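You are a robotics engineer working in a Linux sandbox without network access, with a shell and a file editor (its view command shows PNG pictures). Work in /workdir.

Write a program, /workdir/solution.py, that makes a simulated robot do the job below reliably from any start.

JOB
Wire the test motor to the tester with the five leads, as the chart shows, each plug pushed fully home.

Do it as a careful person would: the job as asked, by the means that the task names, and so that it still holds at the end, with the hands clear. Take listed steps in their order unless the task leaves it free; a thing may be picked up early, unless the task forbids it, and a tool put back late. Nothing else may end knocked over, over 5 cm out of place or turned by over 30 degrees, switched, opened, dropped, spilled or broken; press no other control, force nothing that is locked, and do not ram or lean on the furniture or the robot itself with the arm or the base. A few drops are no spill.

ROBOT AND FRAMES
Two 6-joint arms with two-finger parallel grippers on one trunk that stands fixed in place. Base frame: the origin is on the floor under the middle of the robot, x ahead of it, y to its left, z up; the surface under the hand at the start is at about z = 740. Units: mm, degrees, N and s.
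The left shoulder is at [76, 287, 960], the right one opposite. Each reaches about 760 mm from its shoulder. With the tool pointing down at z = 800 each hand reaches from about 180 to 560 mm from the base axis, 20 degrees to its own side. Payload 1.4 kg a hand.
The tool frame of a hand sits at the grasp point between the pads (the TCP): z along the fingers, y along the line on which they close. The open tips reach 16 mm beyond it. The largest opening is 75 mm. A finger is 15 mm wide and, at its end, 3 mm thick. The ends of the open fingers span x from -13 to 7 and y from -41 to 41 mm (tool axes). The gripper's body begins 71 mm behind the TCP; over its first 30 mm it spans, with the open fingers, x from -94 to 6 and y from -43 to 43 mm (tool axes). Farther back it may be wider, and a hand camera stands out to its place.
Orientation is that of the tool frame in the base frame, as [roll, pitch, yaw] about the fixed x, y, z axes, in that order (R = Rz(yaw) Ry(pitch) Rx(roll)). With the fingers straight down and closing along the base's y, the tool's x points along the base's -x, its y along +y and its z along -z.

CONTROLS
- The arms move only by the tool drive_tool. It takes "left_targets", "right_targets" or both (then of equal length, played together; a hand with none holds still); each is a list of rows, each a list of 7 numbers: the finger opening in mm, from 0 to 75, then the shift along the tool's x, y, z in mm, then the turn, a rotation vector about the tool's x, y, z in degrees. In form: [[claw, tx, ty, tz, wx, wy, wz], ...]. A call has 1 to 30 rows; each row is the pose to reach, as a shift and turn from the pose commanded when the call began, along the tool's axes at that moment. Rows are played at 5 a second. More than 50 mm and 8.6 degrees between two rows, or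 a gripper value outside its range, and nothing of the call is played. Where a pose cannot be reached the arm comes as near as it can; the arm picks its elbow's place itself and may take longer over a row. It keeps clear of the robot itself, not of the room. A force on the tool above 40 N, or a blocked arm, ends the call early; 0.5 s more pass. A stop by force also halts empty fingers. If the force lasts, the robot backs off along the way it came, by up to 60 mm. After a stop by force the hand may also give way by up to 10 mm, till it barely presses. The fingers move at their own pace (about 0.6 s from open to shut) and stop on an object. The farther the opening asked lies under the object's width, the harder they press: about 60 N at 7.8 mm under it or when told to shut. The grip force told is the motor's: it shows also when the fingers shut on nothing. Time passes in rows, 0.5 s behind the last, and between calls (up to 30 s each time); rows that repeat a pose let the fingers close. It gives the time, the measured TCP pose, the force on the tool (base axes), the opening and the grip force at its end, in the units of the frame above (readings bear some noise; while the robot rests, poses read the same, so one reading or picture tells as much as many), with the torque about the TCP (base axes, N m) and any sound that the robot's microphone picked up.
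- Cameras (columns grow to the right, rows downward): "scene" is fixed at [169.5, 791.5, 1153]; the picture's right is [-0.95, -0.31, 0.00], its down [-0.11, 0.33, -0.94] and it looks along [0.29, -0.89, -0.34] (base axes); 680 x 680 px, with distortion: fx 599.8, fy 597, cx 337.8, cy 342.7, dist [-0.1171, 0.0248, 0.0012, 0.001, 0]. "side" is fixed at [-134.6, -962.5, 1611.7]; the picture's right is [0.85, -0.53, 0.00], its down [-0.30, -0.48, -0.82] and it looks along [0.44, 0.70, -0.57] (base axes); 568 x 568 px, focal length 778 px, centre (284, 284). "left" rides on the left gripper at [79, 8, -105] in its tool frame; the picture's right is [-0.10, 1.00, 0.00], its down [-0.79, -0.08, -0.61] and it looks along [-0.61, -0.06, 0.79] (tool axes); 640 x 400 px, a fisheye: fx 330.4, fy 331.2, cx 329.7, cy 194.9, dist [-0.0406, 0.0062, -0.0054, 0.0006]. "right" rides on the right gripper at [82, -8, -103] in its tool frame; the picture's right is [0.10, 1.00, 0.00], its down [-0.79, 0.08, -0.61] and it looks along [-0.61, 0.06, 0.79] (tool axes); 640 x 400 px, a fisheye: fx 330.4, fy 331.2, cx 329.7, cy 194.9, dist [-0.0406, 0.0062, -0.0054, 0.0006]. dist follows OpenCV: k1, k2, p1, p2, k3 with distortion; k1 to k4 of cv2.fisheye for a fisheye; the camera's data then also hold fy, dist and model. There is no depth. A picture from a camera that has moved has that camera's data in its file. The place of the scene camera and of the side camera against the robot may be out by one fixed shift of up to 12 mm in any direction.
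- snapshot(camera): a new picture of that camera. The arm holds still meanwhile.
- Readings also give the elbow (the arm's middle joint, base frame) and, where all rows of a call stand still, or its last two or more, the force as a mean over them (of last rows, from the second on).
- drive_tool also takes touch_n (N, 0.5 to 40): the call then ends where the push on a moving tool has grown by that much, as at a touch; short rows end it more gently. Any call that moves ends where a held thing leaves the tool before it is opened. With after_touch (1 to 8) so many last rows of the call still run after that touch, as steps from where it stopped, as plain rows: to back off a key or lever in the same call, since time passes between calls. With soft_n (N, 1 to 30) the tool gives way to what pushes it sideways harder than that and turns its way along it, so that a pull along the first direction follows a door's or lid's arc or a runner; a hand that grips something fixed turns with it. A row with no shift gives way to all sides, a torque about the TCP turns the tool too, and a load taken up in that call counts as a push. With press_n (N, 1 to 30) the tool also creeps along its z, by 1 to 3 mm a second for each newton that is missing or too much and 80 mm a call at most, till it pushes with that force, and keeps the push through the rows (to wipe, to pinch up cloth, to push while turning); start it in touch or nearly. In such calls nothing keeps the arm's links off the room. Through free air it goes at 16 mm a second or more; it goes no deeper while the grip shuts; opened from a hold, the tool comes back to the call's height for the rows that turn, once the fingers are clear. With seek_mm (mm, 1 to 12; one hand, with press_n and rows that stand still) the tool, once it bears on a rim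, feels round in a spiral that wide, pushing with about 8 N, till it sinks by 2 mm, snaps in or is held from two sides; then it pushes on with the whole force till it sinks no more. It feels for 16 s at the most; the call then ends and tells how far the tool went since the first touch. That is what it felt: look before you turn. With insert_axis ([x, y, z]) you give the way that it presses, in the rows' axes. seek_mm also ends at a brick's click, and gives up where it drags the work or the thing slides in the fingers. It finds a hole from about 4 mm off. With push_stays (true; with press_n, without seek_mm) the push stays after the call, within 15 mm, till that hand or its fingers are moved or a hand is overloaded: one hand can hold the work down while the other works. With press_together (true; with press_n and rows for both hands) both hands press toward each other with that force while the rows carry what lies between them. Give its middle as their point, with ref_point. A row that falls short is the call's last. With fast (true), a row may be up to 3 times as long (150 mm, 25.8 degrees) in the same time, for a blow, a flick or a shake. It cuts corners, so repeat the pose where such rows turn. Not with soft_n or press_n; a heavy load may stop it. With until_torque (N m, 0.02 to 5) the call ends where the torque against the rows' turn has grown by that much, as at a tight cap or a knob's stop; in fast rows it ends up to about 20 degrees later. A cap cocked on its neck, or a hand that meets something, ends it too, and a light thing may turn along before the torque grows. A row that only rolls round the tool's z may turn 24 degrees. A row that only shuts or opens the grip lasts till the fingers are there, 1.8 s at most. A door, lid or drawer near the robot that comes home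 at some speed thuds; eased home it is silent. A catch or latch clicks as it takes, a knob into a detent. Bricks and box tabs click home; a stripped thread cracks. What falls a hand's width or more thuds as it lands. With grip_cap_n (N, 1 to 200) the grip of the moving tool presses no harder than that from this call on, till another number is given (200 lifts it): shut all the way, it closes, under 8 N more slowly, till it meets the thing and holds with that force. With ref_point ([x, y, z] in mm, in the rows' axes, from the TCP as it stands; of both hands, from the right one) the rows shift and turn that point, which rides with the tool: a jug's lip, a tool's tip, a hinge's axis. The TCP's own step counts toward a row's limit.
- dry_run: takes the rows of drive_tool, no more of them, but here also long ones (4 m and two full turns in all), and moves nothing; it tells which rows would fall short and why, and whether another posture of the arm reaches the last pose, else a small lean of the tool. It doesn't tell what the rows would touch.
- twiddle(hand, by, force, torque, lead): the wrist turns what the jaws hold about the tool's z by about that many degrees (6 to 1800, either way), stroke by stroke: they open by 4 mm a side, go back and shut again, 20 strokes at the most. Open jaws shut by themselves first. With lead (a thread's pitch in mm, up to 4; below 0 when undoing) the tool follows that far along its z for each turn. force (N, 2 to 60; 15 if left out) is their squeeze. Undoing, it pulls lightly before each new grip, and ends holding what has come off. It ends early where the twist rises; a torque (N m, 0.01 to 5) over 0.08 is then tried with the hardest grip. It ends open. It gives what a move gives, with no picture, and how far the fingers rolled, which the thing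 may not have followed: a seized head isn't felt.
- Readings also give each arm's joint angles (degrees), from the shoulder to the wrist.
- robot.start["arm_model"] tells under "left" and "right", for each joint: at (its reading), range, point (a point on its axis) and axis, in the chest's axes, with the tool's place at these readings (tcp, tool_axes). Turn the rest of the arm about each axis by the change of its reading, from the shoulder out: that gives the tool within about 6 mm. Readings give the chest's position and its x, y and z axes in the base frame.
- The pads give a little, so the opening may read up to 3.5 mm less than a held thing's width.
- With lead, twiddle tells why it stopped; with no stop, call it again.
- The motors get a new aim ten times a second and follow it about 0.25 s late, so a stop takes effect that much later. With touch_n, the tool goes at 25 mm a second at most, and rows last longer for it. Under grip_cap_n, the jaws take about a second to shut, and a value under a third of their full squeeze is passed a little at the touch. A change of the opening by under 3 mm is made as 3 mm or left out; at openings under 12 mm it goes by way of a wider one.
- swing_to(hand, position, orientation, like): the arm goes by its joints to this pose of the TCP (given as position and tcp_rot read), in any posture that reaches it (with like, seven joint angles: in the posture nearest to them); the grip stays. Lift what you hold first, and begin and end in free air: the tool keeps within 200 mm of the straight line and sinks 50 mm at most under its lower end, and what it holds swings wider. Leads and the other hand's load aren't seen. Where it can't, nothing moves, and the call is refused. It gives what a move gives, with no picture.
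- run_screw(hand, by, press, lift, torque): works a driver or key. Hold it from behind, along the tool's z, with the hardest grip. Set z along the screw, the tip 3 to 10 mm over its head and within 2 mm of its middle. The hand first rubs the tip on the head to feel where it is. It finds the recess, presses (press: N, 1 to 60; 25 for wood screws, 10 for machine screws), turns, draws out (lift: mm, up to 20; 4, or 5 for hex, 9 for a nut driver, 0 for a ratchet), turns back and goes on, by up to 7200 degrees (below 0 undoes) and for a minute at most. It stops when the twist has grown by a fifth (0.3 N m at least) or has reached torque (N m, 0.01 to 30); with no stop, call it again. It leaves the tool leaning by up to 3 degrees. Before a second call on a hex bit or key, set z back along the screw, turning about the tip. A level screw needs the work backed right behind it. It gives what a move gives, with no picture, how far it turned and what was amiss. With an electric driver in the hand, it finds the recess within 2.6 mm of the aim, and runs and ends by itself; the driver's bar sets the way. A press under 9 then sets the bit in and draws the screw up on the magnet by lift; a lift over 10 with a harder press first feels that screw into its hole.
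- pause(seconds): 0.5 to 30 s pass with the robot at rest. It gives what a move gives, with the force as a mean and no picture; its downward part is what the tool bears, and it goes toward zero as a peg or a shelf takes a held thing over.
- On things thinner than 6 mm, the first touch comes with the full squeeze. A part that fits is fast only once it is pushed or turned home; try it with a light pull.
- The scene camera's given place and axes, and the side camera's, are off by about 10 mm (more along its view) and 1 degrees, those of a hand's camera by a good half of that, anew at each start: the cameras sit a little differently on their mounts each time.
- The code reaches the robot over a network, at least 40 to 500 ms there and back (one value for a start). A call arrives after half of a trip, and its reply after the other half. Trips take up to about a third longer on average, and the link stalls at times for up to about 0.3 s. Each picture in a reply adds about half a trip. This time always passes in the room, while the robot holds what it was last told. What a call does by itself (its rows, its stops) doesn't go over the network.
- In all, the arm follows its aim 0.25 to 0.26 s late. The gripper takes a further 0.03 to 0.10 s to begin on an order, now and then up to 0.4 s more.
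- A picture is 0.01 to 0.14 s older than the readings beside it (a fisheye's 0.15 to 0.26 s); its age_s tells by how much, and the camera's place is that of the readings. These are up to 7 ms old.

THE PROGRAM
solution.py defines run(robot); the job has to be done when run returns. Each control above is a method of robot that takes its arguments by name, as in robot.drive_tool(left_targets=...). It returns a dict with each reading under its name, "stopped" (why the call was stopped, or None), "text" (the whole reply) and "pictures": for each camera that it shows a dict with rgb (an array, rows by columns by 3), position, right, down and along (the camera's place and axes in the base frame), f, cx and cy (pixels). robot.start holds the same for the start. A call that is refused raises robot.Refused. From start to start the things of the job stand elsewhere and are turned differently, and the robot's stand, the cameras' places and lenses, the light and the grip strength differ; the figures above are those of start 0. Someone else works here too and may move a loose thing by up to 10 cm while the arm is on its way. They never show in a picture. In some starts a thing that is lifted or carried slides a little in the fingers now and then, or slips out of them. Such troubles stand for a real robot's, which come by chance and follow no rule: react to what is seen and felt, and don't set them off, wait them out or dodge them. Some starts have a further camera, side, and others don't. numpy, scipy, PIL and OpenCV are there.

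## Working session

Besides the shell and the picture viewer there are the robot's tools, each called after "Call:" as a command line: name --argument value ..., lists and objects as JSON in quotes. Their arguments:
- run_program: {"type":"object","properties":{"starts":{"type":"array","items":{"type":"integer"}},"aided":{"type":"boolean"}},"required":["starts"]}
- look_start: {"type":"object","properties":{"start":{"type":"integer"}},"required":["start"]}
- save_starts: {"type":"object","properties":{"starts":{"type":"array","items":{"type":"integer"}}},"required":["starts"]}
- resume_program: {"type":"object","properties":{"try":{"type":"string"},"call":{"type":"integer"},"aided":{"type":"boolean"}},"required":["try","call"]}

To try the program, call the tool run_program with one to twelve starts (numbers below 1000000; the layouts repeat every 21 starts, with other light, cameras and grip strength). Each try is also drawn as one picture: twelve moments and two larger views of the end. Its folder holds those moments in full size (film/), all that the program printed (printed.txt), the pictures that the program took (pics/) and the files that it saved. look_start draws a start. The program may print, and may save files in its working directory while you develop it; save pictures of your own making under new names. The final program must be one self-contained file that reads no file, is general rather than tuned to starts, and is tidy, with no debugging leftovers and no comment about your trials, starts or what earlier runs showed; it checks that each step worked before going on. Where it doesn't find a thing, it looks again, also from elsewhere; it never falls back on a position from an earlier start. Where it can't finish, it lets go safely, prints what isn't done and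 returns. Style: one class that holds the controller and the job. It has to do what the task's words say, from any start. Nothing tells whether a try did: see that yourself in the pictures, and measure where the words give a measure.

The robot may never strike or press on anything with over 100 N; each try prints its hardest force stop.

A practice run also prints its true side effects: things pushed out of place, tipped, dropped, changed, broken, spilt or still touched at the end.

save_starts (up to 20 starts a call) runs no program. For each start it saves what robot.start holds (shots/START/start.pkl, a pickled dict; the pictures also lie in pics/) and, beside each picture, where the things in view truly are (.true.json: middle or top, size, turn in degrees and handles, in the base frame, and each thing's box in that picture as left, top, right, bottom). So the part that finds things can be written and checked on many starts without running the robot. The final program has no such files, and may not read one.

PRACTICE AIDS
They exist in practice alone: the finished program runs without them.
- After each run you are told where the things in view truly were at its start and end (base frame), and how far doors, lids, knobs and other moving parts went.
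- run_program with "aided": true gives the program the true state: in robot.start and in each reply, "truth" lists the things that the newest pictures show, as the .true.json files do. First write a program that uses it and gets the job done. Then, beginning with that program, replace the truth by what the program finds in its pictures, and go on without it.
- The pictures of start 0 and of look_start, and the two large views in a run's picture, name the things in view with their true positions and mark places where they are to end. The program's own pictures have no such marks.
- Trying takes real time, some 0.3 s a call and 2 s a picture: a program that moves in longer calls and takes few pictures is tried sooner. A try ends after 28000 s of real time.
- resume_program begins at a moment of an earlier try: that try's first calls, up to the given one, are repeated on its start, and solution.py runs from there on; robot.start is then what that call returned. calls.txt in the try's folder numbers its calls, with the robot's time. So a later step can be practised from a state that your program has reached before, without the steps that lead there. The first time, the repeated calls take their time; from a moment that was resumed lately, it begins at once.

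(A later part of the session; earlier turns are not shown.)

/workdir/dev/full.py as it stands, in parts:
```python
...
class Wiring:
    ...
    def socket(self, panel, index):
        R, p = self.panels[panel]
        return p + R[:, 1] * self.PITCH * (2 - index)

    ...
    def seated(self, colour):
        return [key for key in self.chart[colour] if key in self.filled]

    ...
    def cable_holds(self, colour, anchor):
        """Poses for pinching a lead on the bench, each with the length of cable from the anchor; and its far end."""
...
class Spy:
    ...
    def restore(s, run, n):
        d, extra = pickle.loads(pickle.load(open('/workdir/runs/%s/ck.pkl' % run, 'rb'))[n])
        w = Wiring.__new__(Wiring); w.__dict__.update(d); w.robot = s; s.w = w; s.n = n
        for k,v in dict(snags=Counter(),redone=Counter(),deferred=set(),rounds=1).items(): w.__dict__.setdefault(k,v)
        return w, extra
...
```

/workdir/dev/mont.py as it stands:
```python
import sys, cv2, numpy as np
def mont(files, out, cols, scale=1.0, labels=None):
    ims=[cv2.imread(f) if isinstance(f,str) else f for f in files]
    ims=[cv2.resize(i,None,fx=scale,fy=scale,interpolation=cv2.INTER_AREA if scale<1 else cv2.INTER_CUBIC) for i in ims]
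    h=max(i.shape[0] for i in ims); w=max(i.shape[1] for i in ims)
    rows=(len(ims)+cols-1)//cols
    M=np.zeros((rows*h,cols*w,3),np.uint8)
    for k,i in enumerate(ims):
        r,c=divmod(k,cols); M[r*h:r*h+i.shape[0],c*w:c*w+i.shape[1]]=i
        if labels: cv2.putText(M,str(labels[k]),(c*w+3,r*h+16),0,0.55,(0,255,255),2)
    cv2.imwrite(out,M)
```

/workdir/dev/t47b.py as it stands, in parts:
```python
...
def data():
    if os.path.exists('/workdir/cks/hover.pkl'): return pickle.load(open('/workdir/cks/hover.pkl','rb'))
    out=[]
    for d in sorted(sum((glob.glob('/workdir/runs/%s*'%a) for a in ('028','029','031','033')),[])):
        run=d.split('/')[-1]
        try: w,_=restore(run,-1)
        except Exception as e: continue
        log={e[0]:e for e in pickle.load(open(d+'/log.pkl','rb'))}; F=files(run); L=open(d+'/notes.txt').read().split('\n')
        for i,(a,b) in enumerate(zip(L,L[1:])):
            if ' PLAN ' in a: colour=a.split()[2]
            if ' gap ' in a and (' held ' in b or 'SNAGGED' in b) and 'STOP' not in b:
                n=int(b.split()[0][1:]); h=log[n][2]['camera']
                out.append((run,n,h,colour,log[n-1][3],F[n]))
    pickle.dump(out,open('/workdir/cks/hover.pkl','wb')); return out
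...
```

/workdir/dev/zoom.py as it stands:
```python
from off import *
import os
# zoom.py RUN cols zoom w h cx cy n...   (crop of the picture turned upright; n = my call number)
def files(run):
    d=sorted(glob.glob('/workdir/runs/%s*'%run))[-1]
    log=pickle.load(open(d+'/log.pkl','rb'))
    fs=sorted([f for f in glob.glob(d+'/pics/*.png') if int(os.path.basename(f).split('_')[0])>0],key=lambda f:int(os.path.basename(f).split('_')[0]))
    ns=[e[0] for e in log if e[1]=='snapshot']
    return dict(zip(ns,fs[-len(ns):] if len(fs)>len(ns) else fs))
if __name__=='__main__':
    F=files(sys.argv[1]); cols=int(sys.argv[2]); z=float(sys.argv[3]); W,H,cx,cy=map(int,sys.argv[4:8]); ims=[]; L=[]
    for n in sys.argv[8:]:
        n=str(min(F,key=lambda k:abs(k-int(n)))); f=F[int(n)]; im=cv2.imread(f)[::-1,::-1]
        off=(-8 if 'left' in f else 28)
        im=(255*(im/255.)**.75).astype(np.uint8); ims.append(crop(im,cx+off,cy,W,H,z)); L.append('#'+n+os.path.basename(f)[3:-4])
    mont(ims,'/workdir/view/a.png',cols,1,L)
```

Call:
run_program --starts '[111,113,132,134,128,129,131,137,140,142,144,136]' --aided true

```text
start 111: the program ran to its end; ended at 1359 s after 797 calls; force stops 0; side effects: none; picture: runs/037_start111/film.png
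truly, at the start (base frame, mm): brown lead middle [500.0, -168.0, 742.0]; brown plug middle [523.0, 104.0, 746.0], turned -10.0 degrees; brown plug middle [487.0, -441.0, 746.0], turned -156.0 degrees; blue lead middle [293.0, 4.0, 742.0]; blue plug middle [297.0, 278.0, 746.0], turned -15.0 degrees; blue plug middle [288.0, -270.0, 746.0], turned -165.0 degrees; green lead middle [485.0, 11.0, 743.0]; green plug middle [537.0, 280.0, 746.0], turned -13.0 degrees; green plug middle [435.0, -258.0, 746.0], turned 173.0 degrees; red lead middle [329.0, -100.0, 742.0]; red plug middle [329.0, 174.0, 746.0], turned -44.0 degrees; red plug middle [329.0, -374.0, 746.0], turned -144.0 degrees; yellow lead middle [435.0, 46.0, 742.0]; yellow plug middle [379.0, 314.0, 746.0], turned -155.0 degrees; yellow plug middle [489.0, -222.0, 746.0], turned 4.0 degrees; yellow t-shirt middle [525.0, -686.0, 775.0], its own corners (two of the hem, then the upper outer ends) [[530.0, -606.0, 742.0], [548.0, -681.0, 741.0], [427.0, -703.0, 741.0], [598.0, -626.0, 743.0]], the middle of its top edge [473.0, -778.0, 742.0], 17% lying open
truly, at the end (base frame, mm): brown lead middle [416.0, 24.0, 756.0]; brown plug middle [519.0, 175.0, 785.0], turned 92.0 degrees; brown plug middle [519.0, -142.0, 785.0], turned 89.0 degrees; blue lead middle [392.0, -20.0, 760.0]; blue plug middle [519.0, 130.0, 785.0], turned 90.0 degrees; blue plug middle [519.0, -97.0, 785.0], turned -84.0 degrees; green lead middle [409.0, -86.0, 758.0]; green plug middle [519.0, 85.0, 785.0], turned 83.0 degrees; green plug middle [519.0, -277.0, 785.0], turned -89.0 degrees; red lead middle [389.0, -100.0, 759.0]; red plug middle [519.0, 40.0, 785.0], turned -90.0 degrees; red plug middle [519.0, -232.0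, 785.0], turned 95.0 degrees; yellow lead middle [404.0, -39.0, 759.0]; yellow plug middle [519.0, -5.0, 785.0], turned 89.0 degrees; yellow plug middle [519.0, -187.0, 785.0], turned 21.0 degrees; yellow t-shirt middle [525.0, -686.0, 775.0], its own corners (two of the hem, then the upper outer ends) [[530.0, -606.0, 742.0], [548.0, -681.0, 741.0], [427.0, -703.0, 741.0], [598.0, -626.0, 743.0]], the middle of its top edge [473.0, -778.0, 742.0], 17% lying open
10 filled {'t0': 2, 't2': 5, 'm0': 1} rounds 3

start 113: the program ran to its end; ended at 747 s after 465 calls; force stops 0; side effects: none; picture: runs/037_start113/film.png
truly, at the start (base frame, mm): brown lead middle [374.0, 110.0, 744.0]; brown plug middle [330.0, 381.0, 746.0], turned -171.0 degrees; brown plug middle [415.0, -162.0, 746.0], turned 9.0 degrees; blue lead middle [359.0, -108.0, 743.0]; blue plug middle [350.0, 165.0, 747.0], turned 178.0 degrees; blue plug middle [376.0, -382.0, 747.0], turned 2.0 degrees; green lead middle [495.0, 72.0, 742.0]; green plug middle [484.0, 346.0, 746.0], turned -6.0 degrees; green plug middle [506.0, -201.0, 746.0], turned -160.0 degrees; red lead middle [373.0, 109.0, 744.0]; red plug middle [399.0, 374.0, 746.0], turned -3.0 degrees; red plug middle [346.0, -156.0, 746.0], turned 10.0 degrees; yellow lead middle [374.0, -14.0, 742.0]; yellow plug middle [365.0, 260.0, 746.0], turned 4.0 degrees; yellow plug middle [378.0, -288.0, 746.0], turned -177.0 degrees; yellow t-shirt middle [525.0, -636.0, 775.0], its own corners (two of the hem, then the upper outer ends) [[530.0, -556.0, 742.0], [548.0, -632.0, 741.0], [427.0, -653.0, 741.0], [598.0, -576.0, 743.0]], the middle of its top edge [472.0, -728.0, 742.0], 17% lying open
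truly, at the end (base frame, mm): brown lead middle [411.0, 57.0, 762.0]; brown plug middle [519.0, 225.0, 785.0], turned -90.0 degrees; brown plug middle [519.0, -92.0, 785.0], turned 89.0 degrees; blue lead middle [402.0, 28.0, 759.0]; blue plug middle [519.0, 180.0, 785.0], turned 91.0 degrees; blue plug middle [519.0, -47.0, 785.0], turned 94.0 degrees; green lead middle [410.0, -50.0, 755.0]; green plug middle [519.0, 135.0, 785.0], turned 92.0 degrees; green plug middle [519.0, -227.0, 785.0], turned 83.0 degrees; red lead middle [401.0, -12.0, 759.0]; red plug middle [519.0, 90.0, 785.0], turned 90.0 degrees; red plug middle [519.0, -182.0, 785.0], turned 85.0 degrees; yellow lead middle [387.0, -32.0, 756.0]; yellow plug middle [519.0, 45.0, 785.0], turned -98.0 degrees; yellow plug middle [519.0, -137.0, 785.0], turned 95.0 degrees; yellow t-shirt middle [525.0, -636.0, 775.0], its own corners (two of the hem, then the upper outer ends) [[530.0, -556.0, 742.0], [548.0, -632.0, 741.0], [427.0, -653.0, 741.0], [598.0, -576.0, 743.0]], the middle of its top edge [472.0, -728.0, 742.0], 17% lying open
10 filled {} rounds 2

start 132: the program ran to its end; ended at 1994 s after 1058 calls; force stops 1, the hardest at 40 N; side effects: none; picture: runs/037_start132/film.png
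truly, at the start (base frame, mm): brown lead middle [500.0, -168.0, 742.0]; brown plug middle [523.0, 103.0, 746.0], turned -10.0 degrees; brown plug middle [487.0, -441.0, 746.0], turned -156.0 degrees; blue lead middle [293.0, 4.0, 742.0]; blue plug middle [297.0, 278.0, 746.0], turned -15.0 degrees; blue plug middle [288.0, -270.0, 746.0], turned -165.0 degrees; green lead middle [485.0, 11.0, 743.0]; green plug middle [537.0, 279.0, 746.0], turned -13.0 degrees; green plug middle [435.0, -259.0, 746.0], turned 173.0 degrees; red lead middle [329.0, -100.0, 742.0]; red plug middle [329.0, 174.0, 746.0], turned -44.0 degrees; red plug middle [329.0, -374.0, 746.0], turned -144.0 degrees; yellow lead middle [435.0, 46.0, 742.0]; yellow plug middle [379.0, 313.0, 746.0], turned -155.0 degrees; yellow plug middle [489.0, -222.0, 746.0], turned 4.0 degrees
truly, at the end (base frame, mm): brown lead middle [465.0, -125.0, 756.0]; brown plug middle [505.0, 102.0, 747.0], turned 178.0 degrees; brown plug middle [519.0, -142.0, 785.0], turned -82.0 degrees; blue lead middle [389.0, -15.0, 759.0]; blue plug middle [519.0, 130.0, 785.0], turned -91.0 degrees; blue plug middle [519.0, -97.0, 785.0], turned -87.0 degrees; green lead middle [414.0, -94.0, 757.0]; green plug middle [519.0, 85.0, 785.0], turned 90.0 degrees; green plug middle [519.0, -277.0, 785.0], turned -84.0 degrees; red lead middle [419.0, -152.0, 762.0]; red plug middle [519.0, 40.0, 785.0], turned -103.0 degrees; red plug middle [519.0, -232.0, 785.0], turned 67.0 degrees; yellow lead middle [405.0, -44.0, 756.0]; yellow plug middle [519.0, -5.0, 785.0], turned 90.0 degrees; yellow plug middle [519.0, -187.0, 785.0], turned 90.0 degrees; yellow t-shirt middle [525.0, -686.0, 775.0], its own corners (two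 of the hem, then the upper outer ends) [[530.0, -606.0, 742.0], [548.0, -682.0, 741.0], [427.0, -703.0, 741.0], [598.0, -626.0, 743.0]], the middle of its top edge [472.0, -778.0, 742.0], 17% lying open
Not done: socket 1 from the left on the tester has no plug fully home.
9 filled {'t0': 19, 'm2': 2} rounds 6

start 134: the program ran to its end; ended at 871 s after 541 calls; force stops 0; side effects: none; picture: runs/037_start134/film.png
truly, at the start (base frame, mm): brown lead middle [374.0, 110.0, 744.0]; brown plug middle [330.0, 381.0, 746.0], turned -171.0 degrees; brown plug middle [415.0, -162.0, 746.0], turned 9.0 degrees; blue lead middle [359.0, -108.0, 743.0]; blue plug middle [349.0, 165.0, 747.0], turned 178.0 degrees; blue plug middle [377.0, -382.0, 747.0], turned 2.0 degrees; green lead middle [495.0, 73.0, 742.0]; green plug middle [484.0, 347.0, 746.0], turned -6.0 degrees; green plug middle [506.0, -201.0, 746.0], turned -160.0 degrees; red lead middle [373.0, 109.0, 744.0]; red plug middle [399.0, 374.0, 746.0], turned -3.0 degrees; red plug middle [346.0, -156.0, 746.0], turned 10.0 degrees; yellow lead middle [374.0, -14.0, 742.0]; yellow plug middle [365.0, 260.0, 746.0], turned 4.0 degrees; yellow plug middle [378.0, -288.0, 746.0], turned -177.0 degrees
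truly, at the end (base frame, mm): brown lead middle [419.0, 81.0, 757.0]; brown plug middle [519.0, 225.0, 785.0], turned -89.0 degrees; brown plug middle [519.0, -92.0, 785.0], turned 89.0 degrees; blue lead middle [412.0, 14.0, 761.0]; blue plug middle [519.0, 180.0, 785.0], turned 90.0 degrees; blue plug middle [519.0, -47.0, 785.0], turned 90.0 degrees; green lead middle [412.0, -40.0, 756.0]; green plug middle [519.0, 135.0, 785.0], turned 92.0 degrees; green plug middle [519.0, -227.0, 785.0], turned 86.0 degrees; red lead middle [392.0, -26.0, 758.0]; red plug middle [519.0, 90.0, 785.0], turned -171.0 degrees; red plug middle [519.0, -182.0, 785.0], turned 45.0 degrees; yellow lead middle [394.0, -23.0, 756.0]; yellow plug middle [519.0, 45.0, 785.0], turned -85.0 degrees; yellow plug middle [519.0, -137.0, 785.0], turned -113.0 degrees; yellow t-shirt middle [525.0, -636.0, 775.0], its own corners (two of the hem, then the upper outer ends) [[530.0, -556.0, 742.0], [548.0, -631.0, 741.0], [427.0, -653.0, 741.0], [598.0, -576.0, 743.0]], the middle of its top edge [473.0, -728.0, 742.0], 17% lying open
10 filled {} rounds 2

start 128: the program ran to its end; ended at 1750 s after 1026 calls; force stops 0; side effects: none; picture: runs/037_start128/film.png
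truly, at the start (base frame, mm): brown lead middle [378.0, -31.0, 742.0]; brown plug middle [352.0, 242.0, 746.0], turned -19.0 degrees; brown plug middle [403.0, -303.0, 746.0], turned -32.0 degrees; blue lead middle [192.0, -171.0, 742.0]; blue plug middle [179.0, 103.0, 746.0], turned -9.0 degrees; blue plug middle [206.0, -445.0, 746.0], turned -148.0 degrees; green lead middle [364.0, -182.0, 742.0]; green plug middle [353.0, 92.0, 746.0], turned -6.0 degrees; green plug middle [376.0, -456.0, 746.0], turned -160.0 degrees; red lead middle [250.0, -74.0, 743.0]; red plug middle [258.0, 199.0, 746.0], turned -178.0 degrees; red plug middle [201.0, -338.0, 750.0], turned -37.0 degrees; yellow lead middle [265.0, -163.0, 743.0]; yellow plug middle [288.0, 107.0, 746.0], turned -7.0 degrees; yellow plug middle [247.0, -435.0, 746.0], turned -19.0 degrees
truly, at the end (base frame, mm): brown lead middle [305.0, -75.0, 757.0]; brown plug middle [419.0, 75.0, 785.0], turned 97.0 degrees; brown plug middle [419.0, -242.0, 785.0], turned 31.0 degrees; blue lead middle [285.0, -89.0, 758.0]; blue plug middle [419.0, 30.0, 785.0], turned 93.0 degrees; blue plug middle [419.0, -197.0, 785.0], turned -151.0 degrees; green lead middle [310.0, -194.0, 757.0]; green plug middle [419.0, -15.0, 785.0], turned -157.0 degrees; green plug middle [419.0, -377.0, 785.0], turned -79.0 degrees; red lead middle [293.0, -182.0, 757.0]; red plug middle [419.0, -60.0, 785.0], turned -131.0 degrees; red plug middle [419.0, -332.0, 785.0], turned -142.0 degrees; yellow lead middle [278.0, -197.0, 758.0]; yellow plug middle [419.0, -105.0, 785.0], turned 109.0 degrees; yellow plug middle [419.0, -287.0, 785.0], turned -125.0 degrees; yellow t-shirt middle [425.0, -786.0, 775.0], its own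 corners (two of the hem, then the upper outer ends) [[430.0, -706.0, 742.0], [448.0, -781.0, 741.0], [327.0, -803.0, 741.0], [498.0, -726.0, 743.0]], the middle of its top edge [373.0, -878.0, 742.0], 17% lying open
10 filled {'m3': 4, 't1': 3} rounds 2

start 129: the program ran to its end; ended at 1130 s after 649 calls; force stops 0; side effects: none; picture: runs/037_start129/film.png
truly, at the start (base frame, mm): brown lead middle [410.0, -254.0, 742.0]; brown plug middle [387.0, 19.0, 746.0], turned -161.0 degrees; brown plug middle [431.0, -526.0, 746.0], turned -4.0 degrees; blue lead middle [241.0, -79.0, 742.0]; blue plug middle [281.0, 192.0, 746.0], turned -22.0 degrees; blue plug middle [203.0, -350.0, 746.0], turned -172.0 degrees; green lead middle [370.0, -113.0, 742.0]; green plug middle [345.0, 160.0, 746.0], turned -3.0 degrees; green plug middle [380.0, -387.0, 746.0], turned -170.0 degrees; red lead middle [202.0, -169.0, 742.0]; red plug middle [220.0, 104.0, 746.0], turned -48.0 degrees; red plug middle [183.0, -443.0, 746.0], turned -148.0 degrees; yellow lead middle [319.0, -230.0, 742.0]; yellow plug middle [279.0, 41.0, 746.0], turned -155.0 degrees; yellow plug middle [358.0, -502.0, 746.0], turned -3.0 degrees
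truly, at the end (base frame, mm): brown lead middle [317.0, -120.0, 757.0]; brown plug middle [419.0, 75.0, 785.0], turned 91.0 degrees; brown plug middle [419.0, -242.0, 785.0], turned 90.0 degrees; blue lead middle [283.0, -89.0, 759.0]; blue plug middle [419.0, 30.0, 785.0], turned 97.0 degrees; blue plug middle [419.0, -197.0, 785.0], turned 91.0 degrees; green lead middle [327.0, -175.0, 757.0]; green plug middle [419.0, -15.0, 785.0], turned 90.0 degrees; green plug middle [419.0, -377.0, 785.0], turned 90.0 degrees; red lead middle [306.0, -199.0, 758.0]; red plug middle [419.0, -60.0, 785.0], turned -90.0 degrees; red plug middle [419.0, -332.0, 785.0], turned -90.0 degrees; yellow lead middle [278.0, -196.0, 759.0]; yellow plug middle [419.0, -105.0, 785.0], turned -102.0 degrees; yellow plug middle [419.0, -287.0, 785.0], turned 91.0 degrees; yellow t-shirt middle [425.0, -786.0, 775.0], its own corners (two of the hem, then the upper outer ends) [[430.0, -706.0, 742.0], [448.0, -782.0, 741.0], [327.0, -803.0, 741.0], [498.0, -726.0, 743.0]], the middle of its top edge [372.0, -878.0, 742.0], 17% lying open
10 filled {'t0': 1} rounds 2

start 131: the program ran to its end; ended at 1434 s after 843 calls; force stops 0; side effects: none; picture: runs/037_start131/film.png
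truly, at the start (base frame, mm): brown lead middle [314.0, -15.0, 743.0]; brown plug middle [307.0, 252.0, 746.0], turned 1.0 degrees; brown plug middle [303.0, -282.0, 746.0], turned 173.0 degrees; blue lead middle [182.0, -90.0, 742.0]; blue plug middle [185.0, 184.0, 746.0], turned -15.0 degrees; blue plug middle [179.0, -364.0, 746.0], turned -164.0 degrees; green lead middle [370.0, -152.0, 744.0]; green plug middle [395.0, 118.0, 746.0], turned -4.0 degrees; green plug middle [342.0, -420.0, 746.0], turned 180.0 degrees; red lead middle [249.0, -149.0, 742.0]; red plug middle [246.0, 125.0, 746.0], turned -172.0 degrees; red plug middle [253.0, -423.0, 746.0], turned -154.0 degrees; yellow lead middle [294.0, -52.0, 745.0]; yellow plug middle [253.0, 210.0, 746.0], turned 179.0 degrees; yellow plug middle [370.0, -310.0, 747.0], turned 9.0 degrees
truly, at the end (base frame, mm): brown lead middle [322.0, -65.0, 760.0]; brown plug middle [419.0, 125.0, 785.0], turned -92.0 degrees; brown plug middle [419.0, -192.0, 785.0], turned 89.0 degrees; blue lead middle [306.0, -47.0, 758.0]; blue plug middle [419.0, 80.0, 785.0], turned 90.0 degrees; blue plug middle [419.0, -147.0, 785.0], turned -88.0 degrees; green lead middle [311.0, -140.0, 758.0]; green plug middle [419.0, 35.0, 785.0], turned 90.0 degrees; green plug middle [419.0, -327.0, 785.0], turned 75.0 degrees; red lead middle [288.0, -144.0, 759.0]; red plug middle [419.0, -10.0, 785.0], turned -99.0 degrees; red plug middle [418.0, -282.0, 785.0], turned -94.0 degrees; yellow lead middle [304.0, -97.0, 762.0]; yellow plug middle [419.0, -55.0, 785.0], turned -91.0 degrees; yellow plug middle [418.0, -237.0, 785.0], turned -96.0 degrees; yellow t-shirt middle [425.0, -736.0, 775.0], its own corners (two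 of the hem, then the upper outer ends) [[430.0, -656.0, 742.0], [448.0, -731.0, 741.0], [327.0, -753.0, 741.0], [498.0, -676.0, 743.0]], the middle of its top edge [373.0, -828.0, 742.0], 17% lying open
10 filled {'m1': 3, 'm4': 1, 'm3': 1} rounds 2

start 137: the program ran to its end; ended at 1253 s after 618 calls; force stops 0; side effects: none; picture: runs/037_start137/film.png
truly, at the start (base frame, mm): brown lead middle [390.0, -101.0, 742.0]; brown plug middle [399.0, 173.0, 746.0], turned -24.0 degrees; brown plug middle [380.0, -375.0, 746.0], turned -48.0 degrees; blue lead middle [200.0, -195.0, 742.0]; blue plug middle [208.0, 78.0, 746.0], turned -16.0 degrees; blue plug middle [193.0, -469.0, 746.0], turned -165.0 degrees; green lead middle [397.0, -238.0, 743.0]; green plug middle [359.0, 26.0, 746.0], turned -180.0 degrees; green plug middle [428.0, -507.0, 746.0], turned -173.0 degrees; red lead middle [252.0, -125.0, 742.0]; red plug middle [253.0, 149.0, 746.0], turned -44.0 degrees; red plug middle [251.0, -399.0, 746.0], turned -144.0 degrees; yellow lead middle [342.0, -162.0, 742.0]; yellow plug middle [348.0, 111.0, 746.0], turned -177.0 degrees; yellow plug middle [337.0, -436.0, 746.0], turned -4.0 degrees
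truly, at the end (base frame, mm): brown lead middle [302.0, -88.0, 758.0]; brown plug middle [419.0, 75.0, 785.0], turned -101.0 degrees; brown plug middle [418.0, -242.0, 785.0], turned -76.0 degrees; blue lead middle [296.0, -113.0, 759.0]; blue plug middle [419.0, 30.0, 785.0], turned -100.0 degrees; blue plug middle [418.0, -197.0, 785.0], turned 91.0 degrees; green lead middle [311.0, -193.0, 756.0]; green plug middle [419.0, -15.0, 785.0], turned -93.0 degrees; green plug middle [418.0, -377.0, 785.0], turned 89.0 degrees; red lead middle [295.0, -171.0, 759.0]; red plug middle [419.0, -60.0, 785.0], turned -73.0 degrees; red plug middle [418.0, -332.0, 785.0], turned -63.0 degrees; yellow lead middle [299.0, -222.0, 762.0]; yellow plug middle [419.0, -105.0, 785.0], turned -96.0 degrees; yellow plug middle [419.0, -287.0, 785.0], turned -91.0 degrees; yellow t-shirt middle [425.0, -786.0, 775.0], its own corners (two of the hem, then the upper outer ends) [[430.0, -706.0, 742.0], [448.0, -782.0, 741.0], [327.0, -803.0, 741.0], [498.0, -726.0, 743.0]], the middle of its top edge [372.0, -878.0, 742.0], 17% lying open
10 filled {'m2': 1} rounds 2

start 140: the program ran to its end; ended at 933 s after 455 calls; force stops 0; side effects: none; picture: runs/037_start140/film.png
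truly, at the start (base frame, mm): brown lead middle [462.0, -63.0, 743.0]; brown plug middle [414.0, 206.0, 746.0], turned -1.0 degrees; brown plug middle [522.0, -330.0, 746.0], turned -177.0 degrees; blue lead middle [292.0, -168.0, 742.0]; blue plug middle [282.0, 105.0, 746.0], turned -12.0 degrees; blue plug middle [302.0, -442.0, 746.0], turned -162.0 degrees; green lead middle [495.0, -198.0, 742.0]; green plug middle [499.0, 76.0, 746.0], turned -7.0 degrees; green plug middle [491.0, -472.0, 746.0], turned -165.0 degrees; red lead middle [319.0, 21.0, 742.0]; red plug middle [286.0, 293.0, 746.0], turned -37.0 degrees; red plug middle [353.0, -251.0, 746.0], turned -137.0 degrees; yellow lead middle [371.0, -144.0, 742.0]; yellow plug middle [368.0, 130.0, 746.0], turned -162.0 degrees; yellow plug middle [373.0, -418.0, 746.0], turned -11.0 degrees
truly, at the end (base frame, mm): brown lead middle [397.0, -37.0, 758.0]; brown plug middle [519.0, 125.0, 785.0], turned 72.0 degrees; brown plug middle [519.0, -192.0, 785.0], turned 91.0 degrees; blue lead middle [385.0, -42.0, 759.0]; blue plug middle [519.0, 80.0, 785.0], turned -90.0 degrees; blue plug middle [519.0, -147.0, 785.0], turned 91.0 degrees; green lead middle [408.0, -146.0, 757.0]; green plug middle [519.0, 35.0, 785.0], turned -92.0 degrees; green plug middle [519.0, -327.0, 785.0], turned 94.0 degrees; red lead middle [388.0, -145.0, 760.0]; red plug middle [519.0, -10.0, 785.0], turned 98.0 degrees; red plug middle [519.0, -282.0, 785.0], turned 81.0 degrees; yellow lead middle [380.0, -157.0, 758.0]; yellow plug middle [519.0, -55.0, 785.0], turned -93.0 degrees; yellow plug middle [519.0, -237.0, 785.0], turned 117.0 degrees; yellow t-shirt middle [525.0, -736.0, 775.0], its own corners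 (two of the hem, then the upper outer ends) [[530.0, -656.0, 742.0], [548.0, -731.0, 741.0], [427.0, -753.0, 741.0], [598.0, -676.0, 743.0]], the middle of its top edge [473.0, -828.0, 742.0], 17% lying open
10 filled {} rounds 2

start 142: the program ran to its end; ended at 889 s after 535 calls; force stops 0; side effects: none; picture: runs/037_start142/film.png
truly, at the start (base frame, mm): brown lead middle [507.0, -58.0, 742.0]; brown plug middle [511.0, 215.0, 746.0], turned -19.0 degrees; brown plug middle [519.0, -332.0, 746.0], turned -19.0 degrees; blue lead middle [330.0, -205.0, 742.0]; blue plug middle [316.0, 68.0, 746.0], turned -11.0 degrees; blue plug middle [344.0, -479.0, 746.0], turned -161.0 degrees; green lead middle [473.0, -162.0, 742.0]; green plug middle [446.0, 111.0, 746.0], turned -3.0 degrees; green plug middle [500.0, -435.0, 746.0], turned -158.0 degrees; red lead middle [279.0, -30.0, 742.0]; red plug middle [277.0, 244.0, 746.0], turned -44.0 degrees; red plug middle [281.0, -304.0, 746.0], turned -144.0 degrees; yellow lead middle [395.0, -160.0, 742.0]; yellow plug middle [399.0, 114.0, 746.0], turned -164.0 degrees; yellow plug middle [389.0, -434.0, 746.0], turned -13.0 degrees
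truly, at the end (base frame, mm): brown lead middle [400.0, -32.0, 757.0]; brown plug middle [519.0, 125.0, 785.0], turned 90.0 degrees; brown plug middle [519.0, -192.0, 785.0], turned 90.0 degrees; blue lead middle [384.0, -32.0, 759.0]; blue plug middle [519.0, 80.0, 785.0], turned -94.0 degrees; blue plug middle [519.0, -147.0, 785.0], turned 97.0 degrees; green lead middle [409.0, -145.0, 757.0]; green plug middle [519.0, 35.0, 785.0], turned -94.0 degrees; green plug middle [519.0, -327.0, 785.0], turned 97.0 degrees; red lead middle [389.0, -137.0, 758.0]; red plug middle [519.0, -10.0, 785.0], turned 90.0 degrees; red plug middle [519.0, -282.0, 785.0], turned 81.0 degrees; yellow lead middle [388.0, -174.0, 758.0]; yellow plug middle [519.0, -55.0, 785.0], turned -91.0 degrees; yellow plug middle [519.0, -237.0, 785.0], turned 91.0 degrees; yellow t-shirt middle [525.0, -736.0, 775.0], its own corners (two of the hem, then the upper outer ends) [[530.0, -656.0, 742.0], [548.0, -732.0, 741.0], [427.0, -753.0, 741.0], [598.0, -676.0, 743.0]], the middle of its top edge [472.0, -828.0, 742.0], 17% lying open
10 filled {} rounds 2

start 144: the program ran to its end; ended at 818 s after 469 calls; force stops 0; side effects: none; picture: runs/037_start144/film.png
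truly, at the start (base frame, mm): brown lead middle [423.0, -36.0, 742.0]; brown plug middle [418.0, 238.0, 746.0], turned -169.0 degrees; brown plug middle [426.0, -310.0, 747.0], turned 8.0 degrees; blue lead middle [305.0, -20.0, 742.0]; blue plug middle [312.0, 253.0, 746.0], turned -16.0 degrees; blue plug middle [298.0, -294.0, 746.0], turned -165.0 degrees; green lead middle [497.0, -19.0, 742.0]; green plug middle [477.0, 254.0, 746.0], turned -4.0 degrees; green plug middle [519.0, -292.0, 746.0], turned -158.0 degrees; red lead middle [374.0, 24.0, 742.0]; red plug middle [386.0, 297.0, 746.0], turned -24.0 degrees; red plug middle [363.0, -250.0, 746.0], turned -150.0 degrees; yellow lead middle [415.0, -168.0, 742.0]; yellow plug middle [400.0, 105.0, 746.0], turned -172.0 degrees; yellow plug middle [437.0, -441.0, 746.0], turned -8.0 degrees
truly, at the end (base frame, mm): brown lead middle [398.0, 11.0, 758.0]; brown plug middle [519.0, 175.0, 785.0], turned 14.0 degrees; brown plug middle [519.0, -142.0, 785.0], turned 86.0 degrees; blue lead middle [383.0, 14.0, 760.0]; blue plug middle [519.0, 130.0, 785.0], turned 61.0 degrees; blue plug middle [519.0, -97.0, 785.0], turned -91.0 degrees; green lead middle [409.0, -93.0, 757.0]; green plug middle [519.0, 85.0, 785.0], turned 90.0 degrees; green plug middle [519.0, -277.0, 785.0], turned 90.0 degrees; red lead middle [388.0, -95.0, 760.0]; red plug middle [519.0, 40.0, 785.0], turned 90.0 degrees; red plug middle [519.0, -232.0, 785.0], turned 89.0 degrees; yellow lead middle [383.0, -109.0, 761.0]; yellow plug middle [519.0, -5.0, 785.0], turned -90.0 degrees; yellow plug middle [519.0, -187.0, 785.0], turned -90.0 degrees; yellow t-shirt middle [525.0, -686.0, 775.0], its own corners (two of the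 hem, then the upper outer ends) [[530.0, -606.0, 742.0], [548.0, -682.0, 741.0], [427.0, -703.0, 741.0], [598.0, -626.0, 743.0]], the middle of its top edge [472.0, -778.0, 742.0], 17% lying open
10 filled {} rounds 2

start 136: the program ran to its end; ended at 1202 s after 629 calls; force stops 0; side effects: none; picture: runs/037_start136/film.png
truly, at the start (base frame, mm): brown lead middle [447.0, 34.0, 742.0]; brown plug middle [440.0, 302.0, 746.0], turned -172.0 degrees; brown plug middle [431.0, -230.0, 746.0], turned -5.0 degrees; blue lead middle [238.0, -126.0, 742.0]; blue plug middle [232.0, 148.0, 746.0], turned -13.0 degrees; blue plug middle [244.0, -400.0, 746.0], turned -162.0 degrees; green lead middle [414.0, -94.0, 743.0]; green plug middle [434.0, 177.0, 746.0], turned -20.0 degrees; green plug middle [389.0, -366.0, 746.0], turned -5.0 degrees; red lead middle [326.0, 8.0, 742.0]; red plug middle [352.0, 280.0, 746.0], turned -50.0 degrees; red plug middle [300.0, -265.0, 746.0], turned -149.0 degrees; yellow lead middle [428.0, -37.0, 745.0]; yellow plug middle [389.0, 230.0, 746.0], turned -168.0 degrees; yellow plug middle [454.0, -308.0, 746.0], turned 11.0 degrees
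truly, at the end (base frame, mm): brown lead middle [354.0, -26.0, 759.0]; brown plug middle [469.0, 125.0, 785.0], turned 87.0 degrees; brown plug middle [469.0, -192.0, 785.0], turned 84.0 degrees; blue lead middle [340.0, -65.0, 758.0]; blue plug middle [469.0, 80.0, 785.0], turned -93.0 degrees; blue plug middle [469.0, -147.0, 785.0], turned 85.0 degrees; green lead middle [359.0, -143.0, 758.0]; green plug middle [469.0, 35.0, 785.0], turned 91.0 degrees; green plug middle [469.0, -327.0, 785.0], turned -78.0 degrees; red lead middle [338.0, -145.0, 762.0]; red plug middle [469.0, -10.0, 785.0], turned -54.0 degrees; red plug middle [469.0, -282.0, 785.0], turned 83.0 degrees; yellow lead middle [364.0, -92.0, 760.0]; yellow plug middle [469.0, -55.0, 785.0], turned -90.0 degrees; yellow plug middle [469.0, -237.0, 785.0], turned -90.0 degrees; yellow t-shirt middle [475.0, -736.0, 775.0], its own corners (two of the hem, then the upper outer ends) [[480.0, -656.0, 742.0], [498.0, -731.0, 741.0], [377.0, -753.0, 741.0], [548.0, -676.0, 743.0]], the middle of its top edge [423.0, -828.0, 742.0], 17% lying open
10 filled {'m1': 1, 't4': 2} rounds 2
```

```bash
cd /workdir/dev; grep -c SNAG ../runs/037*/notes.txt | tr '\n' ' ' | sed 's#../runs/037_start##g; s#/notes.txt##g'; echo; grep -A7 "PLAN brown (tester\|TUG" ../runs/037_start132/notes.txt | grep -v "scan\|MARK\|^--" | cut -c1-150 | head -60
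```

```text
111:1 113:0 128:0 129:0 131:0 132:0 134:0 136:0 137:0 140:0 142:0 144:0 
#36 PLAN brown (tester 0) right {0.0 15.0 -24.0 -5.0 0.0 0.0 23.0 26.3 3.4} (([454.1 156.7 746.5]) (87.8943891247044)) False
#40 spot 0.72 0.90 77 (519 105 745 y87 p-0.1) T(523 103 746 t90) 0
#42 down 4.5 [-2.6 1.7 18.1 0.2 0.2 -0.3] [-4.4 -4.0 4.0]
#48 PLAN brown (tester 0) left {180.0 15.0 24.0 5.0 0.0 0.0 23.0 23.6 4.7} (([454.1 155.9 746.5]) (88.32465183557368)) False
#52 spot 0.61 0.95 72 (519 100 744 y88 p0.4) T(523 103 746 t90) 0
#55 down 1.5 [-1.3 -0.7 2.7 -0.1 0.3 0. ] [-1.6 -0.2 2.6]
#56 gap 9.9 [4. 0. 0.3] [180. -25.7]
#62 PLAN brown (tester 0) left {0.0 -10.0 -24.0 -5.0 0.0 0.0 23.0 26.4 5.4} (([454.1 128.6 746.5]) (62.475189414182395)) False
#66 spot 0.72 0.90 87 (519 102 744 y88 p-0.1) T(521 105 747 t90) 0
#66 PLAN brown (tester 0) right {0.0 15.0 -24.0 -5.0 0.0 0.0 23.0 33.5 2.1} (([454.1 159.6 746.5]) (87.97470612855889)) False
#70 spot 0.73 0.90 76 (516 107 746 y88 p-0.4) T(521 105 747 t90) 0
#74 down -1.5 [-1.1 1.1 1.8 0. 0.1 -0. ] [-2.4 -1.1 3.4]
#75 gap 9.9 [3.9 0. 0. ] [ 0. 25.9]
#82 PLAN yellow (motor 2) right {12.0 41.0 0.0 0.0 -8.7 0.0 26.1 3.9 13.8} None False
#86 spot 0.77 0.81 61 (481 -223 745 y-81 p-0.4) T(489 -222 746 t90) 0
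#622 PLAN brown (tester 0) left {-90.0 46.0 0.0 0.0 0.0 1.0 44.0 64.7 2.9} (([354.1 120.1 746.5]) (67.29873302607866)) False
#626 spot 0.73 0.93 57 (496 100 747 y99 p0.5) T(498 102 747 t90) 0
#630 PLAN brown (tester 0) left {-90.0 46.0 0.0 0.0 0.0 1.0 44.0 65.3 1.9} (([434.1 151. 746.5]) (67.50753886948887)) False
#634 spot 0.71 0.90 47 (496 100 747 y101 p0.0) T(498 102 747 t90) 0
#642 seat (motor 4) green 20 5 0.74 -0.4 (511 -278 785 y-0 p0.0) T(519 -277 785 t90)
#645 seat (motor 3) red 20 5 0.76 -0.5 (511 -233 785 y-0 p0.0) T(519 -232 785 t90)
#648 seat (motor 2) yellow 20 5 0.75 -0.2 (511 -188 785 y-0 p0.0) T(519 -187 785 t90)
#696 TUG brown (right ([ 310. -132.5 754.3]) (-85.38085353435345) ([ 334.1 -277.6 766.3]))
#703 down 4.5 [-1.7 0.2 5.6 0.1 -0.1 0.1] [-1.0 0.0 6.2]
#704 pinch 3.3 9.4 -5.3
#706 pinch 3.3 7.2
#712 PLAN brown (tester 0) left {-90.0 46.0 0.0 0.0 0.0 1.0 44.0 61.2 2.2} (([434.1 150.8 746.5]) (66.5050902656121)) False
#716 spot 0.72 0.92 48 (498 100 747 y101 p0.4) T(500 102 747 t90) 0
#720 PLAN brown (tester 0) left {-90.0 46.0 0.0 0.0 0.0 1.0 44.0 62.7 1.8} (([434.1 150.8 746.5]) (70.63244472458838)) False
#724 spot 0.72 0.88 37 (498 101 747 y100 p0.0) T(500 102 747 t90) 0
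#728 PLAN brown (tester 0) left {-90.0 46.0 0.0 0.0 0.0 1.0 44.0 63.9 1.0} (([434.1 151.8 746.5]) (69.08374486709307)) False
#732 spot 0.72 0.97 44 (498 101 747 y102 p0.4) T(500 102 747 t90) 0
#736 PLAN brown (tester 0) left {-90.0 46.0 0.0 0.0 0.0 1.0 44.0 63.3 1.4} (([434.1 151.3 746.5]) (70.45072560496715)) False
#740 spot 0.70 0.88 42 (497 101 747 y100 p-0.2) T(500 102 747 t90) 0
#744 PLAN brown (tester 0) left {-90.0 46.0 0.0 0.0 0.0 1.0 44.0 62.5 1.6} (([434.1 151.2 746.5]) (68.67356072853434)) False
#748 spot 0.69 0.92 44 (498 101 747 y98 p-0.3) T(500 102 747 t90) 0
#756 seat (motor 4) green 20 5 0.73 -0.1 (511 -278 785 y-0 p0.0) T(519 -277 785 t90)
#759 seat (motor 3) red 20 5 0.75 -0.2 (511 -233 785 y-0 p0.0) T(519 -232 785 t90)
#762 seat (motor 2) yellow 20 5 0.78 0.0 (511 -188 785 y-0 p0.0) T(519 -187 785 t90)
#809 TUG brown (right ([ 324.2 -175. 754.3]) (94.77754272313345) ([ 384.1 -277.6 766.3]))
#817 down 4.5 [-1.9 -0.5 5.4 -0. 0.1 0.2] [-1.1 -0.2 3.9]
#818 pinch 2.6 21.4 2.6
#820 pinch 2.6 20.7
#826 PLAN brown (tester 0) left {-90.0 46.0 0.0 0.0 0.0 1.0 44.0 64.8 1.7} (([434.1 191.7 746.5]) (93.7224342053558)) False
#830 spot 0.72 0.88 53 (496 103 747 y97 p0.4) T(499 104 747 t90) 0
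#842 seat (motor 4) green 20 5 0.74 0.1 (510 -278 785 y-0 p0.0) T(519 -277 785 t90)
#845 seat (motor 3) red 20 5 0.75 -0.2 (511 -233 785 y-0 p0.0) T(519 -232 785 t90)
#848 seat (motor 2) yellow 20 5 0.76 0.1 (511 -188 785 y-0 p0.0) T(519 -187 785 t90)
#897 TUG brown (right ([ 371.4 -139.2 754.3]) (-114.39378677527951) ([ 434.1 -227.6 766.3]))
#905 down 4.5 [-1.9 -1.6 4.9 -0.2 0.6 0. ] [0.2 -0.4 5.0]
#906 pinch 3.6 7.2 0.4
#908 pinch 3.6 7.6
#914 PLAN brown (tester 0) left {-90.0 46.0 0.0 0.0 0.0 1.0 44.0 62.2 1.6} (([434.1 190.7 746.5]) (88.10272387861801)) False
#918 spot 0.73 0.85 70 (502 101 747 y89 p0.2) T(505 102 747 t90) 0
#930 seat (motor 4) green 20 5 0.74 0.0 (510 -278 785 y-0 p0.0) T(519 -277 785 t90)
#933 seat (motor 3) red 20 5 0.76 -0.1 (511 -233 785 y-0 p0.0) T(519 -232 785 t90)
#936 seat (motor 2) yellow 20 5 0.76 -0.1 (511 -188 785 y-0 p0.0) T(519 -187 785 t90)
#985 TUG brown None
#989 PLAN brown (tester 0) left {-90.0 46.0 0.0 0.0 0.0 1.0 44.0 61.9 2.6} (([434.1 188.2 746.5]) (88.06577402050793)) False
#993 spot 0.71 0.90 63 (501 100 747 y88 p0.0) T(505 102 747 t90) 0
```

```bash
cd /workdir/dev; sed -n '/^#36 PLAN/,/^#82 PLAN/p' ../runs/037_start132/notes.txt | grep -v "PLAN\|spot" | cut -c1-120; grep " scan " ../runs/037_start132/notes.txt | sed -E 's/^(#[0-9]+) scan ([0-9]).*(brown [0-9.]+ \([45][0-9 ]+ y[-0-9]+ p[-0-9.]+\) T\([45][0-9]+ 10[0-9] [0-9]+ t[0-9]+\)).*/\1 \2 \3/' | cut -c1-70 | sed -n '2,16p'; python3 zoom.py 037_start132 4 0.85 440 330 320 220 40 52 57 70 76 626 716 830
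```

```text
#42 down 4.5 [-2.6 1.7 18.1 0.2 0.2 -0.3] [-4.4 -4.0 4.0]
#43 MARK right
#48 scan 2 brown 2.58 (475 -443 746 y-93 p0.1) T(487 -441 746 t90) brown 2.49 (514 98 746 y88 p0.1) T(523 103 746 t90) r
#55 down 1.5 [-1.3 -0.7 2.7 -0.1 0.3 0. ] [-1.6 -0.2 2.6]
#56 gap 9.9 [4. 0. 0.3] [180. -25.7]
#58 MARK left
#62 scan 2 brown 2.57 (475 -441 746 y-91 p-0.0) T(487 -441 747 t90) brown 2.29 (514 101 746 y92 p0.3) T(521 105 747 t90)
#74 down -1.5 [-1.1 1.1 1.8 0. 0.1 -0. ] [-2.4 -1.1 3.4]
#75 gap 9.9 [3.9 0. 0. ] [ 0. 25.9]
#77 MARK right
#82 scan 2 brown 2.56 (475 -442 746 y-91 p-0.0) T(487 -441 747 t90) brown 2.54 (510 98 746 y88 p0.0) T(519 104 747 t90) 
#48 2 brown 2.49 (514 98 746 y88 p0.1) T(523 103 746 t90)
#62 2 brown 2.29 (514 101 746 y92 p0.3) T(521 105 747 t90)
#82 2 brown 2.54 (510 98 746 y88 p0.0) T(519 104 747 t90)
#127 2 brown 2.57 (510 98 746 y87 p0.1) T(519 104 747 t90)
#150 scan 2 brown 2.67 (466 -423 747 y-80 p-0.1) T(478 -422 747 t90) b
#200 scan 2 brown 2.62 (467 -425 746 y-80 p-0.1) T(478 -423 747 t90) b
#311 scan 2 brown 2.64 (466 -427 746 y-80 p-0.1) T(478 -426 747 t90) b
#338 scan 2 brown 2.62 (466 -427 746 y-81 p-0.1) T(478 -426 747 t90) b
#376 scan 2 brown 2.64 (466 -427 747 y-80 p-0.1) T(478 -426 747 t90) b
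#425 scan 6 brown 2.69 (514 111 746 y82 p-0.4) T(520 115 747 t90) brow
#445 scan 2 brown 2.61 (466 -425 747 y-80 p-0.1) T(478 -426 747 t90) b
#477 scan 2 brown 2.63 (466 -427 746 y-80 p-0.1) T(478 -426 747 t90) b
#512 scan 2 brown 2.63 (465 -426 746 y-80 p-0.1) T(478 -426 747 t90) b
#542 2 brown 2.38 (490 93 747 y100 p0.2) T(498 102 747 t90)
#574 2 brown 2.21 (492 93 747 y100 p0.2) T(498 102 747 t90)
```

View /workdir/view/a.png

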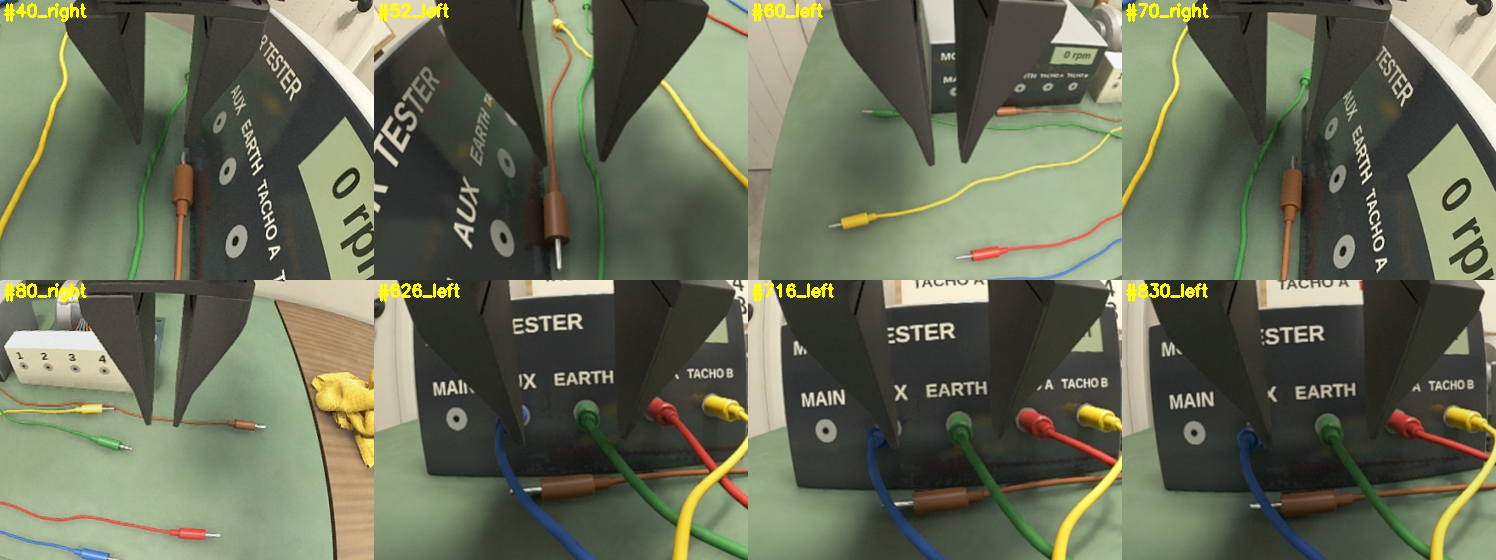

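```bash
cd /workdir/dev; cat ../runs/03[137]*/notes.txt | awk '$2=="gap"{g=$3; b=(g>13)?"endwise":(g>11)?"11+":g; c[b]++} END{for(k in c) printf "%s:%d ",k,c[k]}'; echo; cat > t49.py <<'E'
from off import *
import full
w,_=restore('037_start132',int(sys.argv[1]))
im=np.full((520,760,3),235,np.uint8); P=lambda p:(int((330-p[1])*1.0),int((560-p[0])*1.5))
C=dict(brown=(30,80,150),red=(0,0,255),yellow=(0,200,220),green=(0,160,0),blue=(255,0,0))
for c,pts in w.clutter.items():
    for p in pts: cv2.circle(im,P(p),2 if c=='brown' else 1,C[c],-1)
anchor=w.socket(*w.seated('brown')[0])-[45,0,0]; holds,end=w.cable_holds('brown',anchor)
print(anchor,end,[(h[0][1][:2].round().tolist(),int(h[1])) for h in holds[:24:2]])
for (R,p),l in holds: cv2.circle(im,P(p+R@[-4.5,0,16]),4,(0,0,0),1)
cv2.circle(im,P(end),8,(255,0,255),2); cv2.imwrite('/workdir/view/a.png',im)
E
grep -A6 "#696 TUG" ../runs/037_start132/notes.txt | grep MARK; python3 t49.py $(grep -A6 "#696 TUG" ../runs/037_start132/notes.txt | grep MARK | head -1 | sed 's/#//; s/ .*//')
```

```text
10.4:1 2.7:1 10.6:1 3.5:1 4.1:2 3.6:2 11.0:1 10.9:4 9.4:1 4.3:1 endwise:22 10.1:1 9.9:2 4.9:1 11+:495 
#708 MARK left
[ 479.4 -142.6  785. ] [324. -56. 744.] [([309.0, -125.0], 188), ([310.0, -134.0], 181), ([309.0, -107.0], 206), ([337.0, -187.0], 152), ([338.0, -188.0], 148), ([319.0, -157.0], 158), ([392.0, -2.0], 186), ([328.0, -176.0], 157), ([317.0, -150.0], 181), ([327.0, -173.0], 152), ([336.0, -185.0], 147), ([332.0, -180.0], 145)]
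```

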